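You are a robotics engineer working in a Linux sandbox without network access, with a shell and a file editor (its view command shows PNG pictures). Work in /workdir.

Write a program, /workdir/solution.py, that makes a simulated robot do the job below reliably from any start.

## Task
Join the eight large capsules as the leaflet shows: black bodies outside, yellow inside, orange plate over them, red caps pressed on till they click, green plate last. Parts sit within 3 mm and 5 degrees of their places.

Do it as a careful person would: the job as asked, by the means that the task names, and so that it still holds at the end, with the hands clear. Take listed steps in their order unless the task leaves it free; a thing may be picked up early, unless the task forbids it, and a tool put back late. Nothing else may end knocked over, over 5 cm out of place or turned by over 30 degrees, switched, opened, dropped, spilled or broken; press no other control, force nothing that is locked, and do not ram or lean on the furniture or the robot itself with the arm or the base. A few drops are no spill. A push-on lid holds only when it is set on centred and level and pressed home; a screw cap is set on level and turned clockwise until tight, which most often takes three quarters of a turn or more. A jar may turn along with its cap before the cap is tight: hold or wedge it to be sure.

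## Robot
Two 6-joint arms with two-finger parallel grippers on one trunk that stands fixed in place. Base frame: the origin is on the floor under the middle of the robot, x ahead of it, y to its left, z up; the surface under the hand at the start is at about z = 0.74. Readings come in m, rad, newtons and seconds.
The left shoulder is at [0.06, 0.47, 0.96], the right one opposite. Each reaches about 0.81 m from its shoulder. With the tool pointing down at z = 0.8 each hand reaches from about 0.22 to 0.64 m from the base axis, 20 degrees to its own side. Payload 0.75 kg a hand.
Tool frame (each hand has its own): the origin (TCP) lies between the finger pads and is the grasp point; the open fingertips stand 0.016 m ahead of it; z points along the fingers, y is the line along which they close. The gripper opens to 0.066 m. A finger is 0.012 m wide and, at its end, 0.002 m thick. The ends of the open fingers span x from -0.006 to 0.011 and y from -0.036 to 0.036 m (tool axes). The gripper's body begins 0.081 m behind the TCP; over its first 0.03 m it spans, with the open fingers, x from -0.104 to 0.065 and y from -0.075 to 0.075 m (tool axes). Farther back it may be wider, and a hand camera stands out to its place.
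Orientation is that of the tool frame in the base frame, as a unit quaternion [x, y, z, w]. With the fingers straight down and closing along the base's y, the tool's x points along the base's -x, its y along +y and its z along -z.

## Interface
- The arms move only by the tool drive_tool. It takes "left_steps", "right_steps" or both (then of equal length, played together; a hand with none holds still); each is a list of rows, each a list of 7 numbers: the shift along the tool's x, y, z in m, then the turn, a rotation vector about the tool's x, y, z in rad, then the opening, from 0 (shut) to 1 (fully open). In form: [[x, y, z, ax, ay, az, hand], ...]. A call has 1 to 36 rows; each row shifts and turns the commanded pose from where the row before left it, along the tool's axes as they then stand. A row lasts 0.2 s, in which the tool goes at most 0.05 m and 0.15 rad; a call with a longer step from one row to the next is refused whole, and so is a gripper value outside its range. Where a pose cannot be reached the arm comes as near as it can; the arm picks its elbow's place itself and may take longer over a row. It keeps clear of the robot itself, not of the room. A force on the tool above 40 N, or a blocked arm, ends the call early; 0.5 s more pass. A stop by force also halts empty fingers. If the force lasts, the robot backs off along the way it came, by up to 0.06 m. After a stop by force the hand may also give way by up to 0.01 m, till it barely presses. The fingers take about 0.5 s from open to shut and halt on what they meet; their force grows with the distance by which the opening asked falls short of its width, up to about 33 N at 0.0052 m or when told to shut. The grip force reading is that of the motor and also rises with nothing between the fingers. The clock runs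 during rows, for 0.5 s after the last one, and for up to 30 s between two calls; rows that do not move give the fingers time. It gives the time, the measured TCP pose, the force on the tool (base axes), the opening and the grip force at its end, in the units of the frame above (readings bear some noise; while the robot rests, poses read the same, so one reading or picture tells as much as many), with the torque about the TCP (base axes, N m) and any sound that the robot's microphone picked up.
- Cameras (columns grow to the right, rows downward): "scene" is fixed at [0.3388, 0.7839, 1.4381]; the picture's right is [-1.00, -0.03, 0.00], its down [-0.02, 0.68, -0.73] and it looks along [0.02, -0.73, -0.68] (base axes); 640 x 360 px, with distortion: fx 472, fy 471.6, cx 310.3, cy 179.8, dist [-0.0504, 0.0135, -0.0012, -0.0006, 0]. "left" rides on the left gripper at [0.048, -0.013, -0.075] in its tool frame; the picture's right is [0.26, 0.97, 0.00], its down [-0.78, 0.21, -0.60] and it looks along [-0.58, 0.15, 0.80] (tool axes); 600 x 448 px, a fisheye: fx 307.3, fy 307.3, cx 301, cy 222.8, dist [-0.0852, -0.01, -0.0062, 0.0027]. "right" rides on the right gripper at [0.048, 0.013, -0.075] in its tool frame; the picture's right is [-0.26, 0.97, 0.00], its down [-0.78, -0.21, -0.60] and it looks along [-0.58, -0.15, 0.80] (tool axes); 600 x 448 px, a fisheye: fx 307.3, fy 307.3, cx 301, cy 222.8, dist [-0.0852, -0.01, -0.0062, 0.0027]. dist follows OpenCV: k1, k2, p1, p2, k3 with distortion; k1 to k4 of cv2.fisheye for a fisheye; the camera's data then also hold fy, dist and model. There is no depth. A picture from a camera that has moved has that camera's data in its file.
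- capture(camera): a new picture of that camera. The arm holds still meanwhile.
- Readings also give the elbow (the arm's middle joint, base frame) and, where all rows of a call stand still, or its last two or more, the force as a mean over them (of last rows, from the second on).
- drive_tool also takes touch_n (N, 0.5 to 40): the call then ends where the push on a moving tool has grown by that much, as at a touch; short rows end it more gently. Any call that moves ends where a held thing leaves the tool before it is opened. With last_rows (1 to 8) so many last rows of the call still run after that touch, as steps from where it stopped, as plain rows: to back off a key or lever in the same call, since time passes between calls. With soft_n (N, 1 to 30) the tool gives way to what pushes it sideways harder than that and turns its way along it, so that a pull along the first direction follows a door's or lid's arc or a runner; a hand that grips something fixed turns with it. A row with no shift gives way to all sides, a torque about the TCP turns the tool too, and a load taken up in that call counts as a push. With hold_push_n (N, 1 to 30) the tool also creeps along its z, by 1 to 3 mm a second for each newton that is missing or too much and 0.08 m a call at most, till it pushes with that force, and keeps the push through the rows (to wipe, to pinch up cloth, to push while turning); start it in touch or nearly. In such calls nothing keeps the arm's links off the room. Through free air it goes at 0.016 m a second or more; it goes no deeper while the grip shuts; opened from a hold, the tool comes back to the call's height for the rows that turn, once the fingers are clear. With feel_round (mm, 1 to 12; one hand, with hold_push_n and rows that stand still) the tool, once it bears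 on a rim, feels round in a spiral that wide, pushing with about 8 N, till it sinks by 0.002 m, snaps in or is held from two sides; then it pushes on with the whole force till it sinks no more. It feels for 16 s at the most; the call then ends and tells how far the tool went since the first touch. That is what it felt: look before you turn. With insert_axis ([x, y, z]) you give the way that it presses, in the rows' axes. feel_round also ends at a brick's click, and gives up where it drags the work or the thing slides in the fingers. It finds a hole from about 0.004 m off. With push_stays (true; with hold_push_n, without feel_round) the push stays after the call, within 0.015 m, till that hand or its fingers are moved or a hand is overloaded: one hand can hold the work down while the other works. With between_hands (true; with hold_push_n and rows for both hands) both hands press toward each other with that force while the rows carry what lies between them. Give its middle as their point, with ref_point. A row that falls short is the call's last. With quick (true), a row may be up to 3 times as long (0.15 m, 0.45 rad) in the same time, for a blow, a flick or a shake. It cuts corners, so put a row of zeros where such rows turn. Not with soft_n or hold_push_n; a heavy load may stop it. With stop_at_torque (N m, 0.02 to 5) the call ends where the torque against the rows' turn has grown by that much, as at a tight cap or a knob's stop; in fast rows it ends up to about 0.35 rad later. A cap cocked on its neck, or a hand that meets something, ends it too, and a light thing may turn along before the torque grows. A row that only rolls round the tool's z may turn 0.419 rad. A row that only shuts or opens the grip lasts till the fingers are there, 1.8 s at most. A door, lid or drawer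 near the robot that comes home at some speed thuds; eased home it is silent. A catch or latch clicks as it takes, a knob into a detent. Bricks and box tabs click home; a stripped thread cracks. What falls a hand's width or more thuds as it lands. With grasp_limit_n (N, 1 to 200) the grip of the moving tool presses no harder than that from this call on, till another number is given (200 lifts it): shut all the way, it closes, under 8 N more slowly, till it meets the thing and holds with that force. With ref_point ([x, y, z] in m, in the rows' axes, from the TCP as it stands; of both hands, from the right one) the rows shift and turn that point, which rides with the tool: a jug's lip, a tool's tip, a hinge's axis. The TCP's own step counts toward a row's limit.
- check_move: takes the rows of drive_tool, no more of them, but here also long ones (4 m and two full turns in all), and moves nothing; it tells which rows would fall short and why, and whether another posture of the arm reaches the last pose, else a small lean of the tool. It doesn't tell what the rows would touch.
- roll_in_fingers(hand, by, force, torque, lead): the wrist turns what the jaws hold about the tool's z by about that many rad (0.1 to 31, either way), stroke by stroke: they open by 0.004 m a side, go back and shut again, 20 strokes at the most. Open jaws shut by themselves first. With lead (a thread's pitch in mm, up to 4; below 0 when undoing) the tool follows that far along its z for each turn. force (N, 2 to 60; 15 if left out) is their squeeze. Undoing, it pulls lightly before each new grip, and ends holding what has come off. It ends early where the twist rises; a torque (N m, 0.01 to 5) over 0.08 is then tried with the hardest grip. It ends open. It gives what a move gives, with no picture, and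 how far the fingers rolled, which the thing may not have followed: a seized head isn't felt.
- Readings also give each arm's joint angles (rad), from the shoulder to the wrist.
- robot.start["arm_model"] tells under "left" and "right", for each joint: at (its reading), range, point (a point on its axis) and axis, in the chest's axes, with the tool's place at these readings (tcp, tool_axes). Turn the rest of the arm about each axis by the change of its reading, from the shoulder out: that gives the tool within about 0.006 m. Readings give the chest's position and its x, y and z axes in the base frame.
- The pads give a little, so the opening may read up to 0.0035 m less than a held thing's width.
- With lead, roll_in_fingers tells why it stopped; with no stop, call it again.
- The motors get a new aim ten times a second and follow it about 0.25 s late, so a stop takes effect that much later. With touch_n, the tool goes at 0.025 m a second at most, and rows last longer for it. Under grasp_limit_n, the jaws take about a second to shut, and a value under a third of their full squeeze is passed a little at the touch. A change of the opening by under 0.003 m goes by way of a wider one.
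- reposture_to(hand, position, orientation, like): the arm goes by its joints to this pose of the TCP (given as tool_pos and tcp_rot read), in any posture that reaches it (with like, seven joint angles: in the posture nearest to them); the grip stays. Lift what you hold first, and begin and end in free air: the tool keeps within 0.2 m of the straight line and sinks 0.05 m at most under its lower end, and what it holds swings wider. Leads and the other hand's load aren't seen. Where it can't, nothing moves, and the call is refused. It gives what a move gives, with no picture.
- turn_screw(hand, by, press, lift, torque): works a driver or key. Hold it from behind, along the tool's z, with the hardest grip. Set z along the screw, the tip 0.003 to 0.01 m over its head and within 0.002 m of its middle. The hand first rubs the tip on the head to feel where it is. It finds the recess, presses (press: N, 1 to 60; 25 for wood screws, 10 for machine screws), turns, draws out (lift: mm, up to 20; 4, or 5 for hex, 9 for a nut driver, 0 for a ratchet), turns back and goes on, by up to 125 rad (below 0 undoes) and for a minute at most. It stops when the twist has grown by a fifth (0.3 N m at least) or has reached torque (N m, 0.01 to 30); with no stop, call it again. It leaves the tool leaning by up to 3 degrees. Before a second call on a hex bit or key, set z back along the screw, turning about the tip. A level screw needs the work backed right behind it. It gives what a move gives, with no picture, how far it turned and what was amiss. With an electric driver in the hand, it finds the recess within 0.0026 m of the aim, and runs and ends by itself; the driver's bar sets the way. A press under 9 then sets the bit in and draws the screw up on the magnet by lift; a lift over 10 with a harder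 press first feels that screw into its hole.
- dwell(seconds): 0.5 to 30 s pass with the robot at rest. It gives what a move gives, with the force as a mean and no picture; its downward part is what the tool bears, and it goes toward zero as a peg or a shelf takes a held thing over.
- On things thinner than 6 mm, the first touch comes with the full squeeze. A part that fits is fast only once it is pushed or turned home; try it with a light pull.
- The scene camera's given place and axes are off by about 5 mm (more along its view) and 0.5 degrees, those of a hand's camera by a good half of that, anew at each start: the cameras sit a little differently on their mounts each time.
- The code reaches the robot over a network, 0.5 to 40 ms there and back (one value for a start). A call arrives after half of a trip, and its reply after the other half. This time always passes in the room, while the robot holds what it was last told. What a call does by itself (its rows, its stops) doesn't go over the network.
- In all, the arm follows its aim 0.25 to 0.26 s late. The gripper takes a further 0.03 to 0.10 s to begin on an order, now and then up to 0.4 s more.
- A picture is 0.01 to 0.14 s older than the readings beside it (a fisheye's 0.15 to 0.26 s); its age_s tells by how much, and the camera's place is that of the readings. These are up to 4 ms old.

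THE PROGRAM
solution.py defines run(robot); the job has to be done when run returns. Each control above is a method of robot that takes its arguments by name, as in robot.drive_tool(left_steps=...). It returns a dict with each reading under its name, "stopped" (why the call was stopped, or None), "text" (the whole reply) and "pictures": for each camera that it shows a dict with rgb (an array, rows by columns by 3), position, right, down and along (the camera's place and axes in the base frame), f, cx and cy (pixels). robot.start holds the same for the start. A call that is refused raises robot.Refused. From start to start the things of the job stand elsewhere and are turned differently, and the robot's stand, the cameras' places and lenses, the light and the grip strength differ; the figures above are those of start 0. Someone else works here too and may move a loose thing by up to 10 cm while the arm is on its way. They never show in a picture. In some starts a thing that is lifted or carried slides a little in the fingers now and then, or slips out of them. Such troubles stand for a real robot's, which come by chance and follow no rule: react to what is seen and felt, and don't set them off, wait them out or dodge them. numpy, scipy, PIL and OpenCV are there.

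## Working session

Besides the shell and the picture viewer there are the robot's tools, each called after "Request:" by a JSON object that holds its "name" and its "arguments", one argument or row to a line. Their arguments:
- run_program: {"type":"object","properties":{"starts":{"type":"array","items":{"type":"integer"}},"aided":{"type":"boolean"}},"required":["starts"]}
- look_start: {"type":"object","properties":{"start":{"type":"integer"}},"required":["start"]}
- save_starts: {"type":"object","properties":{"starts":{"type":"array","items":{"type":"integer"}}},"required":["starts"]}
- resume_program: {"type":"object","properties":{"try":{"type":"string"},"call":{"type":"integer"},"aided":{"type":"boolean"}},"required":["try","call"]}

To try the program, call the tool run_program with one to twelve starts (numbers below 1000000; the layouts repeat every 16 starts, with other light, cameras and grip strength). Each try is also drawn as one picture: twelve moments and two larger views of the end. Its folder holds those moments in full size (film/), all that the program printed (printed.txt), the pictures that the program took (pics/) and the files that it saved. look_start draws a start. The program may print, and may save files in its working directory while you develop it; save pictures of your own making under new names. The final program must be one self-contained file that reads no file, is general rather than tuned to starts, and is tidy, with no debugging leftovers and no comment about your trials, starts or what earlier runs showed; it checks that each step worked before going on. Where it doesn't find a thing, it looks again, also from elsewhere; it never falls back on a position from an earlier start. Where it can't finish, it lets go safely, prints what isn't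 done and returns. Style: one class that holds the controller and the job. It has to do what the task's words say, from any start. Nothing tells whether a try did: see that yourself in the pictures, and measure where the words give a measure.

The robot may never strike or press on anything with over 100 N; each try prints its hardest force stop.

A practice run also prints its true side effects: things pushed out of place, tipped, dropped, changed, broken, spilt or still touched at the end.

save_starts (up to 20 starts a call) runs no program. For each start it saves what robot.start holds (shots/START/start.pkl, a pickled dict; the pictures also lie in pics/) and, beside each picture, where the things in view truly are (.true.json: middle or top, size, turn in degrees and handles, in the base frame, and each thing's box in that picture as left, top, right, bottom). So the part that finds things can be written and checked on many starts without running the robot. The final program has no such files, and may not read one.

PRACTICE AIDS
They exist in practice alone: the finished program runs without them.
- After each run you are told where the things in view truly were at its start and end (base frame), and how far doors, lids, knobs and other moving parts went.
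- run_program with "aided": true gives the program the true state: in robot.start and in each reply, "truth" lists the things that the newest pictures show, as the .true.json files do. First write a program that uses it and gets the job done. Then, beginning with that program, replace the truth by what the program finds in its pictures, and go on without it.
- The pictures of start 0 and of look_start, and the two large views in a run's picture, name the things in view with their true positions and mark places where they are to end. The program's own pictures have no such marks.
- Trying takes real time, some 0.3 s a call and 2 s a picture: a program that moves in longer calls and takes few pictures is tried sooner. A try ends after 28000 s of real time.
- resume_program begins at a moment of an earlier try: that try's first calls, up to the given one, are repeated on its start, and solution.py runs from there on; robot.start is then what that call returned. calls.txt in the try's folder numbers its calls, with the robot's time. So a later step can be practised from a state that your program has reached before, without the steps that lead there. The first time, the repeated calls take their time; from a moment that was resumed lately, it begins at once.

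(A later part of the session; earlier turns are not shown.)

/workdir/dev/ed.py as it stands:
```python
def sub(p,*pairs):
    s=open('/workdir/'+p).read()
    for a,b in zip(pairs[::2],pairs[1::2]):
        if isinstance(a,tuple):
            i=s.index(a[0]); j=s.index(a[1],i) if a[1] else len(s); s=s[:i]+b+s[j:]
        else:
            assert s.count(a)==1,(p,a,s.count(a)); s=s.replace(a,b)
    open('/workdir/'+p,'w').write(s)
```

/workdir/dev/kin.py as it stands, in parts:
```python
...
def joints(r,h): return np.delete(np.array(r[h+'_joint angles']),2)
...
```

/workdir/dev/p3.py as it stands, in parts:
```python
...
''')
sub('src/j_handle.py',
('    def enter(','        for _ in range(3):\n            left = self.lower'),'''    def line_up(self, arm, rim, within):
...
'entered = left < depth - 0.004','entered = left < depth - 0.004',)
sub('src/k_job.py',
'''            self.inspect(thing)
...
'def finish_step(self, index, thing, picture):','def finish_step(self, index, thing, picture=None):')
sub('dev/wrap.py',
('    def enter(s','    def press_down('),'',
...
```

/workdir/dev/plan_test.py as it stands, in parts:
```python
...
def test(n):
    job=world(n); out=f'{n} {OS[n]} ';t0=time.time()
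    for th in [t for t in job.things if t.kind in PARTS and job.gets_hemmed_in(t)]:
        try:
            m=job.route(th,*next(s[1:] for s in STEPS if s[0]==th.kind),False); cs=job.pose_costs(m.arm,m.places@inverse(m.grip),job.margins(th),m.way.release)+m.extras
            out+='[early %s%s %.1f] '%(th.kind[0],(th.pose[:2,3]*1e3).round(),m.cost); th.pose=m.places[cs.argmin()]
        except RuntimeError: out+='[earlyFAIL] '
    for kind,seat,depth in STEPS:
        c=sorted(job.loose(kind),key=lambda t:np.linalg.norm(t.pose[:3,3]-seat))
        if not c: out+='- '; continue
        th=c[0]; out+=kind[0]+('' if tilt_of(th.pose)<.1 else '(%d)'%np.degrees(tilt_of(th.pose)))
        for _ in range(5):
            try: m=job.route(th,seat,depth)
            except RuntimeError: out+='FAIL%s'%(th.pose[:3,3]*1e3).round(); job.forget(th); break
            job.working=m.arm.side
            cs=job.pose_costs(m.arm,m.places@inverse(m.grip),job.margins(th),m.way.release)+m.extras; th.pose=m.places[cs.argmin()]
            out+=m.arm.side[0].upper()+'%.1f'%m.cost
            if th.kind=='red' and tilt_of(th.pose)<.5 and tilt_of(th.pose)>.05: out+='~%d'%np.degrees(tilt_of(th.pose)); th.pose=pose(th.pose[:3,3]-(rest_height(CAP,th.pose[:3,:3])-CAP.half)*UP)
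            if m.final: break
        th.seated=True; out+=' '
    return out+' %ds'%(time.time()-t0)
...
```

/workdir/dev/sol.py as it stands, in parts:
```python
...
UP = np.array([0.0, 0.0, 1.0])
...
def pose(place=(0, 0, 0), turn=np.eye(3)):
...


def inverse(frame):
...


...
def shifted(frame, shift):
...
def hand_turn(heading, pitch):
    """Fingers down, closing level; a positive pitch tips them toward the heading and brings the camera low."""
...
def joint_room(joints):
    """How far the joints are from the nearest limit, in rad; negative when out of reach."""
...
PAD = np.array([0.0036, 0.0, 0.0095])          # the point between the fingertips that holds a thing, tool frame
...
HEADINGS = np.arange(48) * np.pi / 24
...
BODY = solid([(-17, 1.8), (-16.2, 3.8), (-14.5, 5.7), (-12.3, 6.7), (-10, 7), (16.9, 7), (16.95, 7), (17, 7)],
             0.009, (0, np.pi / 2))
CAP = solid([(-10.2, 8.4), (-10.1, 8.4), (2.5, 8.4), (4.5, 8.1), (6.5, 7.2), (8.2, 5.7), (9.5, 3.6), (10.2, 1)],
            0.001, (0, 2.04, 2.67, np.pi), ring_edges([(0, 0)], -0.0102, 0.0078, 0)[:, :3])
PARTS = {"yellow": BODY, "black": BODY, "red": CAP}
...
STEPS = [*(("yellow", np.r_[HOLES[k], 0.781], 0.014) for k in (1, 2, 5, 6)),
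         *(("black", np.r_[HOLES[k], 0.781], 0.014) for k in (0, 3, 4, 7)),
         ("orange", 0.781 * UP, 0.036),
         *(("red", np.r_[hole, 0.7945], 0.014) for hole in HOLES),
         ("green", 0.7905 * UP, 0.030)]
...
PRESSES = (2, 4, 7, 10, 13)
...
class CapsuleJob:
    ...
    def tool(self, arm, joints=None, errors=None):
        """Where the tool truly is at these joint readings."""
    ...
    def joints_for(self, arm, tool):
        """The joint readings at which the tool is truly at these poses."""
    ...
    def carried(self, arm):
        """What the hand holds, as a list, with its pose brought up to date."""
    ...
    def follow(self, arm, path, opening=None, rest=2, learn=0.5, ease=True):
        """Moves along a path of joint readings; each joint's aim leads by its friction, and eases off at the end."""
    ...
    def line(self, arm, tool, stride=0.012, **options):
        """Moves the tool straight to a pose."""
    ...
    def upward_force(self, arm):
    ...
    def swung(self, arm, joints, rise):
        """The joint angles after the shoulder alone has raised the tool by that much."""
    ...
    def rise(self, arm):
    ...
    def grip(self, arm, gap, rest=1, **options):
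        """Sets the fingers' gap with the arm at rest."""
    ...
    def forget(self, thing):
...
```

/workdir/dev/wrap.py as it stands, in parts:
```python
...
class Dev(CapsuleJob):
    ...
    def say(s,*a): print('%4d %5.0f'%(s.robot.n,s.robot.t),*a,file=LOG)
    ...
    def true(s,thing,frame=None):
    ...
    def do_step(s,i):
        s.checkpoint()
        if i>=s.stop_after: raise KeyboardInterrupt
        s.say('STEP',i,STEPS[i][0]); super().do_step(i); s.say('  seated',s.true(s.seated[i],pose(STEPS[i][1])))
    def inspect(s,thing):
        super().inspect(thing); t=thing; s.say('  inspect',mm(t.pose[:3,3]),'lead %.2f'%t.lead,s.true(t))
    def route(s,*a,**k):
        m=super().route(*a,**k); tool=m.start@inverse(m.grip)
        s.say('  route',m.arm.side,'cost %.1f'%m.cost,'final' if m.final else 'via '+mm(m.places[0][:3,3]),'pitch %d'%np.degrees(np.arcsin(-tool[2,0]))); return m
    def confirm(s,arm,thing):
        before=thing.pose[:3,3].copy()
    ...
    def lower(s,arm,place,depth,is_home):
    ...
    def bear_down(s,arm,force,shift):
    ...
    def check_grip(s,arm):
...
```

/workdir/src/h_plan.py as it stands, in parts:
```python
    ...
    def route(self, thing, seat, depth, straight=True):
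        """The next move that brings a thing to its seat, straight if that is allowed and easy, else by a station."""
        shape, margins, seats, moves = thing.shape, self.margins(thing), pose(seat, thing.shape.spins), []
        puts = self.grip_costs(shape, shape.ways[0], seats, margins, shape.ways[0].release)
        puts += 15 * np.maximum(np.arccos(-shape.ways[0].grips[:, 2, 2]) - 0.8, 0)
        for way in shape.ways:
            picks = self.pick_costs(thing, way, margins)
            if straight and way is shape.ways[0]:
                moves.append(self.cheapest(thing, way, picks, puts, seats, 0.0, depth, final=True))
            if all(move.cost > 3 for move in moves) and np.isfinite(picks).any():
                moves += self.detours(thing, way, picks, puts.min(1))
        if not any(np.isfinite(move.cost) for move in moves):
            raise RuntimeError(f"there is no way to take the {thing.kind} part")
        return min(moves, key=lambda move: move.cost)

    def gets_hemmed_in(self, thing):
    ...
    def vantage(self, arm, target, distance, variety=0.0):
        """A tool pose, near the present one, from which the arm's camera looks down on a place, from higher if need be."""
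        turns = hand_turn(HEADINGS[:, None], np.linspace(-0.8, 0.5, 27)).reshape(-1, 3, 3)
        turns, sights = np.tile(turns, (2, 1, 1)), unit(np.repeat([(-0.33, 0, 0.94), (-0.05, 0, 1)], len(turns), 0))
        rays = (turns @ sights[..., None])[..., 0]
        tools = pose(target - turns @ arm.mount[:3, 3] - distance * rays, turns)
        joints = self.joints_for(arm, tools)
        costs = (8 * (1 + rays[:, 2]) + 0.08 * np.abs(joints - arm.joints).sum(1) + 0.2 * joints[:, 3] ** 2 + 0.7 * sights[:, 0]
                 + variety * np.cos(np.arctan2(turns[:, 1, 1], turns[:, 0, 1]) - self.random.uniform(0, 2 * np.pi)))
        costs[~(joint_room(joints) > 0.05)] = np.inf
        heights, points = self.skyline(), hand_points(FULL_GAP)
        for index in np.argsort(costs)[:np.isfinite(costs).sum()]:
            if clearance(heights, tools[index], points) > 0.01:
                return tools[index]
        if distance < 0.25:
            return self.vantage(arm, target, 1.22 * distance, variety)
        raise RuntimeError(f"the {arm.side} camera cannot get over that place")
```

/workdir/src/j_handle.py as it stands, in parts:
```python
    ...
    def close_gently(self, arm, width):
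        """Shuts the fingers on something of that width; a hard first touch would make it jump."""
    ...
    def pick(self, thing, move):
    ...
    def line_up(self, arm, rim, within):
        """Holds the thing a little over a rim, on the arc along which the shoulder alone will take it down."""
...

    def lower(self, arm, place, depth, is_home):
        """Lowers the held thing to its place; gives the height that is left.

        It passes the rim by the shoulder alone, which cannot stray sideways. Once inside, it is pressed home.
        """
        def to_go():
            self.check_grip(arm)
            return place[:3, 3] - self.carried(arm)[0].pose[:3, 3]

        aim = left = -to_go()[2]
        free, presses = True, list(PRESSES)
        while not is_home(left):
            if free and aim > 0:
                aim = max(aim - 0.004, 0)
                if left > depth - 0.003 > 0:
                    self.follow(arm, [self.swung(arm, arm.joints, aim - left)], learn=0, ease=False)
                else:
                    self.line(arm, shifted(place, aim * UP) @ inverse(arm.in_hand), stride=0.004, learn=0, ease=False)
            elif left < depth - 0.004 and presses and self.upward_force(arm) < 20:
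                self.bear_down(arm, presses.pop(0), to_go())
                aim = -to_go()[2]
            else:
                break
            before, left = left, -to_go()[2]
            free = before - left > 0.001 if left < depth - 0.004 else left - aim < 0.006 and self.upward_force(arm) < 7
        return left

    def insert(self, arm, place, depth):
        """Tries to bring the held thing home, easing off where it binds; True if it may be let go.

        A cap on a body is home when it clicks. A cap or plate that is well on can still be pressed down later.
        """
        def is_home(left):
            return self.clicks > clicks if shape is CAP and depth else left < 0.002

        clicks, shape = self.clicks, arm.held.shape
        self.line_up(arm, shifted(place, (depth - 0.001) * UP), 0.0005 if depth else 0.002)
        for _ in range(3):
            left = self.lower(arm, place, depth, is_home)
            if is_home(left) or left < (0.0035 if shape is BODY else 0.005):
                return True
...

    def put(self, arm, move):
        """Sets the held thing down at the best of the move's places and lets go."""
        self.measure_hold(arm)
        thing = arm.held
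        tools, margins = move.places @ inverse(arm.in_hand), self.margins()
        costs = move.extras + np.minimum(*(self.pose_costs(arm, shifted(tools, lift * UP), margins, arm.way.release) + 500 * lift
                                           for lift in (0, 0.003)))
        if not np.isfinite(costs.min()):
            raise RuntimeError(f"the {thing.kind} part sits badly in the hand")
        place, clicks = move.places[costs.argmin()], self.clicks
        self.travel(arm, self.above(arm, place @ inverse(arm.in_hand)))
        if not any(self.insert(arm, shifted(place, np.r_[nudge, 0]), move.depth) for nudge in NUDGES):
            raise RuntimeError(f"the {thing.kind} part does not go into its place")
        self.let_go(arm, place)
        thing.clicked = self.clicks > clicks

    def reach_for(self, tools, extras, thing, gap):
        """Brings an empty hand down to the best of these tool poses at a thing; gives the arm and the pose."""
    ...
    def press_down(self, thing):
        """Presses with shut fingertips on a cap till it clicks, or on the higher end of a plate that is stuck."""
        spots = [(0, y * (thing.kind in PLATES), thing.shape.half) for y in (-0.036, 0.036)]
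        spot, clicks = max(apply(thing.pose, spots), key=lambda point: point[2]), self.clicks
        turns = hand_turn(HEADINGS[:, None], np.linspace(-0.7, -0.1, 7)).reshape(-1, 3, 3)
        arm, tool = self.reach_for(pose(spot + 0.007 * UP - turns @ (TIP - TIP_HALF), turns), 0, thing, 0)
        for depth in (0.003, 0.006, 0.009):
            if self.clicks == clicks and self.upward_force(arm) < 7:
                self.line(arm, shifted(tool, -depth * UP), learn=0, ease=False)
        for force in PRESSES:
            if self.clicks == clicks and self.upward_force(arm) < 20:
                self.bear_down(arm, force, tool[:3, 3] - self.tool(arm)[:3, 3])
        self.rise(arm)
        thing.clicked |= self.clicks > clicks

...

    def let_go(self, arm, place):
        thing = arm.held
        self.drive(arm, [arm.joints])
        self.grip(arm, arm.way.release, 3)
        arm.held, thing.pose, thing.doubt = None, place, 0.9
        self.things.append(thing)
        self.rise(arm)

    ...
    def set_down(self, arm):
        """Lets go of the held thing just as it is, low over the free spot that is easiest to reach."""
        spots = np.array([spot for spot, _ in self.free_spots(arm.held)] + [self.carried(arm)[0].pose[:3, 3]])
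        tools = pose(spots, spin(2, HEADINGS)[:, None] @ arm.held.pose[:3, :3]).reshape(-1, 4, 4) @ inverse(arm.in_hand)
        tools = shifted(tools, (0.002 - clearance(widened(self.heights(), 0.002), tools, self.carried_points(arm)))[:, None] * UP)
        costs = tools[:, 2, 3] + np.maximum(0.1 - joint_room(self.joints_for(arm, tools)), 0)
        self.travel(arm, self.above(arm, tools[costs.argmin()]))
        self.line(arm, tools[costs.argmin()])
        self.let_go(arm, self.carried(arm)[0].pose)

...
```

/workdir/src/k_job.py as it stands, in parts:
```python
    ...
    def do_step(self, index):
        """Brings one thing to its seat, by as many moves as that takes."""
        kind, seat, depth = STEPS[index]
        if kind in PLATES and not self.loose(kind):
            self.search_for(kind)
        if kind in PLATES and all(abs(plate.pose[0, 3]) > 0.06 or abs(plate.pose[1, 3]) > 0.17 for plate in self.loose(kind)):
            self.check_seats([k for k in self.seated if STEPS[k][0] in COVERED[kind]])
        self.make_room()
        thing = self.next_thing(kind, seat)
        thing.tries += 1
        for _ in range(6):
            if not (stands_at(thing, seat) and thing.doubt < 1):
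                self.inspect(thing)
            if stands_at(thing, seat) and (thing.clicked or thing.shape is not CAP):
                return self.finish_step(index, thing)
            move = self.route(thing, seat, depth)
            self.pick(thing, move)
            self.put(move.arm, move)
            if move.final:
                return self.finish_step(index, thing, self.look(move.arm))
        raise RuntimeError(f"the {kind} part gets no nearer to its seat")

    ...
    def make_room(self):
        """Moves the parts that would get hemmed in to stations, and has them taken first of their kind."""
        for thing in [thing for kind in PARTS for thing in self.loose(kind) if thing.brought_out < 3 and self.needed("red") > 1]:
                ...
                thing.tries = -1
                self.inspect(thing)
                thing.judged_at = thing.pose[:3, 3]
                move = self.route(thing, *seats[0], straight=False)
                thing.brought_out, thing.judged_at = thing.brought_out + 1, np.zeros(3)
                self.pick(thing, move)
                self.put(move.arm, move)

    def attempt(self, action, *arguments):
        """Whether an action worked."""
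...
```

View /workdir/v/a.png

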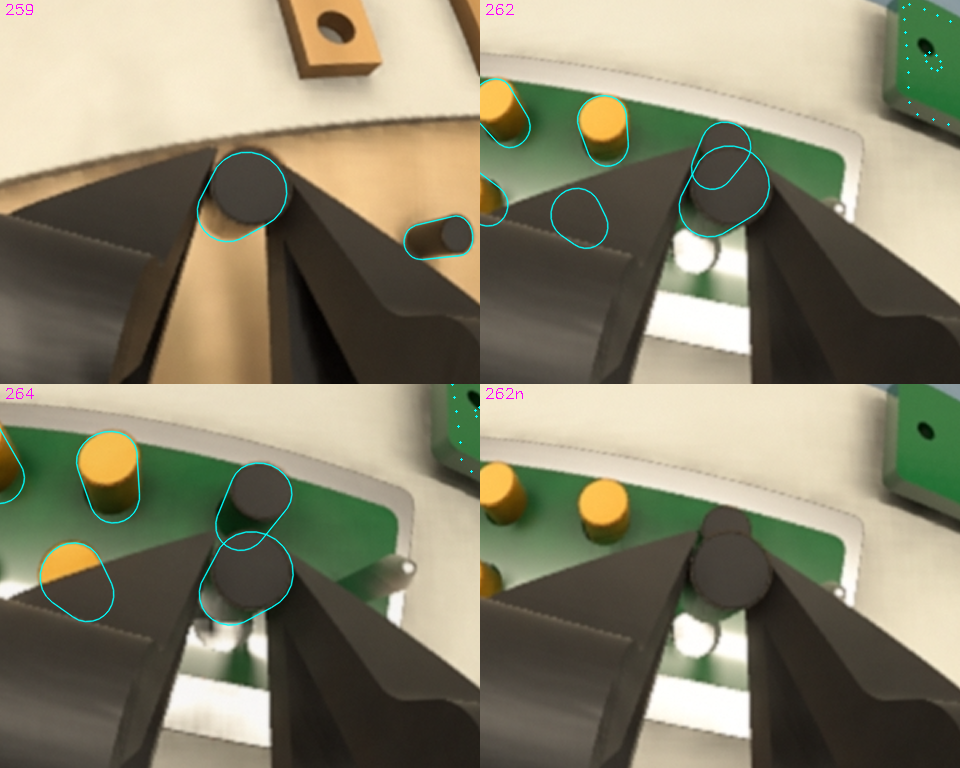

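```bash
cd /workdir/dev; python - <<'E'
from ed import sub
sub('src/j_handle.py',
('    def lower(self','    def put(self'),'''    def lower(self, arm, place, depth, is_home):
        """Lowers the held thing to its place, and a cap a little beyond; gives the height that is left.

        It passes the rim by the shoulder alone, which cannot stray sideways. Where it sticks inside, it is pressed on.
        """
        def to_go():
            self.check_grip(arm)
            return place[:3, 3] - self.carried(arm)[0].pose[:3, 3]

        shape, free = arm.held.shape, True
        presses, lowest = list(PRESSES[:5 if shape is BODY else 3]), -0.005 * (shape is CAP and depth > 0)
        aim = left = -to_go()[2]
        while not is_home(left):
            if free and aim > lowest:
                aim = max(aim - (0.004 if aim > 0.002 else 0.0025), lowest)
                if left > depth - 0.003 > 0:
                    self.follow(arm, [self.swung(arm, arm.joints, aim - left)], learn=0, ease=False)
                else:
                    self.line(arm, shifted(place, aim * UP) @ inverse(arm.in_hand), stride=0.004, learn=0, ease=False)
                left = -to_go()[2]
                free = left - aim < (0.005 if shape is BODY and left < depth - 0.004 else 0.007) and self.upward_force(arm) < 7
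            elif left < depth - 0.004 and presses and self.upward_force(arm) < 20:
                self.bear_down(arm, presses.pop(0), to_go())
                free = left + to_go()[2] > 0.0015
                aim = left = -to_go()[2]
            else:
                break
        return left

    def insert(self, arm, place, depth):
        """Tries to bring the held thing home, easing off where it binds; True if it may be let go.

        A cap on a body is home when it clicks. What is well on but not home can still be mended afterwards.
        """
        def is_home(left, within=0.002):
            return self.clicks > clicks if shape is CAP and depth else left < within

        clicks, shape = self.clicks, arm.held.shape
        self.line_up(arm, shifted(place, (depth - 0.001) * UP), 0.0005 if depth else 0.002)
        for tries_left in (2, 1, 0):
            left = self.lower(arm, place, depth, is_home)
            if is_home(left, 0.0055) or not tries_left and left < depth / 2:
                return True
            self.line(arm, shifted(self.tool(arm), (0.004 if left < depth - 0.004 else 0.007) * UP))
            if self.clicks > clicks or left >= depth - 0.004:
                return self.clicks > clicks
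        self.line(arm, shifted(place, (depth + 0.005) * UP) @ inverse(arm.in_hand))
        return False

''',
"""        for force in PRESSES:
            if self.clicks""","""        for force in PRESSES[:3 if thing.shape is CAP else 5]:
            if self.clicks""",
"for depth in (0.003, 0.006, 0.009):","for depth in (0.004, 0.007, 0.009, 0.011):",
"""    def let_go(self""",'''    def fetch(self, part):
        """Takes a part that cannot be gripped squarely at an angle, and sets it down at an easier place."""
        turns, way = hand_turn(HEADINGS[:, None], np.linspace(-1, 1, 25)).reshape(-1, 3, 3), part.shape.ways[0]
        tools = pose(part.pose[:3, 3] + 0.002 * UP - turns @ PAD, turns)
        askew = np.abs(turns[:, :, 1] @ part.pose[:3, 2])
        arm, _ = self.reach_for(tools, 6 * askew + self.random.random(len(turns)), part, way.gap + 0.006)
        self.close_gently(arm, 2 * part.shape.half)
        self.forget(part)
        arm.held, arm.way, arm.in_hand = part, way, inverse(self.tool(arm)) @ part.pose
        self.rise(arm)
        self.check_grip(arm)
        self.set_down(arm)

    def let_go(self''',
"self.grip(arm, arm.way.release, 3)\n        arm.held,","self.grip(arm, max(arm.way.release, self.reply[arm.side + \"_finger_gap\"] + 0.007), 3)\n        arm.held,",
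"""        costs = tools[:, 2, 3] + np.maximum(0.1 - joint_room(self.joints_for(arm, tools)), 0)
""","""        joints = self.joints_for(arm, tools)
        costs = 3 * tools[:, 2, 3] + 10 * np.maximum(0.1 - joint_room(joints), 0) + 0.2 * np.nan_to_num(np.abs(joints[:, 2] - 1.5))
""")
sub('src/k_job.py',"""            move = self.route(thing, seat, depth)
            self.pick""","""            move = self.route(thing, seat, depth)
            if move is None and kind in PARTS and thing.tries > 1:
                return self.fetch(thing)
            if move is None:
                raise RuntimeError(f"there is no way to take the {kind} part")
            self.pick""",
"""                thing.judged_at = thing.pose[:3, 3]
                move = self.route(thing, *seats[0], straight=False)
                thing.brought_out, thing.judged_at = thing.brought_out + 1, np.zeros(3)
                self.pick(thing, move)
                self.put(move.arm, move)
""","""                move = self.route(thing, *seats[0], straight=False)
                thing.brought_out, thing.judged_at = thing.brought_out + 1, thing.pose[:3, 3] * (move is None)
                if move:
                    self.pick(thing, move)
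                    self.put(move.arm, move)
""")
sub('src/h_plan.py',"else by a station.","else by a station; or None.",
"""        if not any(np.isfinite(move.cost) for move in moves):
            raise RuntimeError(f"there is no way to take the {thing.kind} part")
        return min(moves, key=lambda move: move.cost)
""","""        return min((move for move in moves if np.isfinite(move.cost)), key=lambda move: move.cost, default=None)
""")
sub('dev/wrap.py',"m=super().route(*a,**k); tool","m=super().route(*a,**k)\n        if m is None: s.say('  no route'); return m\n        tool",
"super().do_step(i); s.say('  seated',s.true(s.seated[i],pose(STEPS[i][1])))","super().do_step(i)\n        if i in s.seated: s.say('  seated',s.true(s.seated[i],pose(STEPS[i][1])))\n    def fetch(s,p): s.say('  FETCH'); super().fetch(p)")
sub('dev/plan_test.py',"            except RuntimeError: out+='FAIL","            except RuntimeError: pass\n            if m is None: out+='FAIL","except RuntimeError: out+='[earlyFAIL] '","except AttributeError: out+='[earlyFAIL] '")
E
python build.py; python -c "import sol"; ls ../runs/030_start30/state_* | tail -9
```

```text
../runs/030_start30/state_706_t1125.50.pkl
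../runs/030_start30/state_709_t1130.60.pkl
../runs/030_start30/state_739_t1175.20.pkl
../runs/030_start30/state_742_t1180.60.pkl
../runs/030_start30/state_745_t1184.50.pkl
../runs/030_start30/state_786_t1308.60.pkl
../runs/030_start30/state_789_t1312.50.pkl
../runs/030_start30/state_792_t1316.20.pkl
../runs/030_start30/state_795_t1320.10.pkl
```

```bash
cd /workdir; ls; wc -l src/*.py dev/sol.py; cat solution.py; ls runs | tail -20
```

```text
dev
pics
runs
shots
solution.py
src
start0
v
   132 src/a_geometry.py
   210 src/b_vision.py
   107 src/c_kit.py
    91 src/d_room.py
   257 src/e_parts.py
   146 src/f_robot.py
   110 src/g_motion.py
   164 src/h_plan.py
   173 src/i_find.py
   213 src/j_handle.py
   115 src/k_job.py
  1718 dev/sol.py
  3436 total
import sys; sys.path.insert(0,'/workdir/dev'); import wrap
def run(robot): wrap.run(robot)
027_start17
027_start18
027_start19
027_start21
027_start23
027_start25
027_start26
027_start27
027_start28
027_start29
027_start30
027_start31
028_start15
029_start0
030_start19
030_start20
030_start25
030_start26
030_start30
030_start31
```

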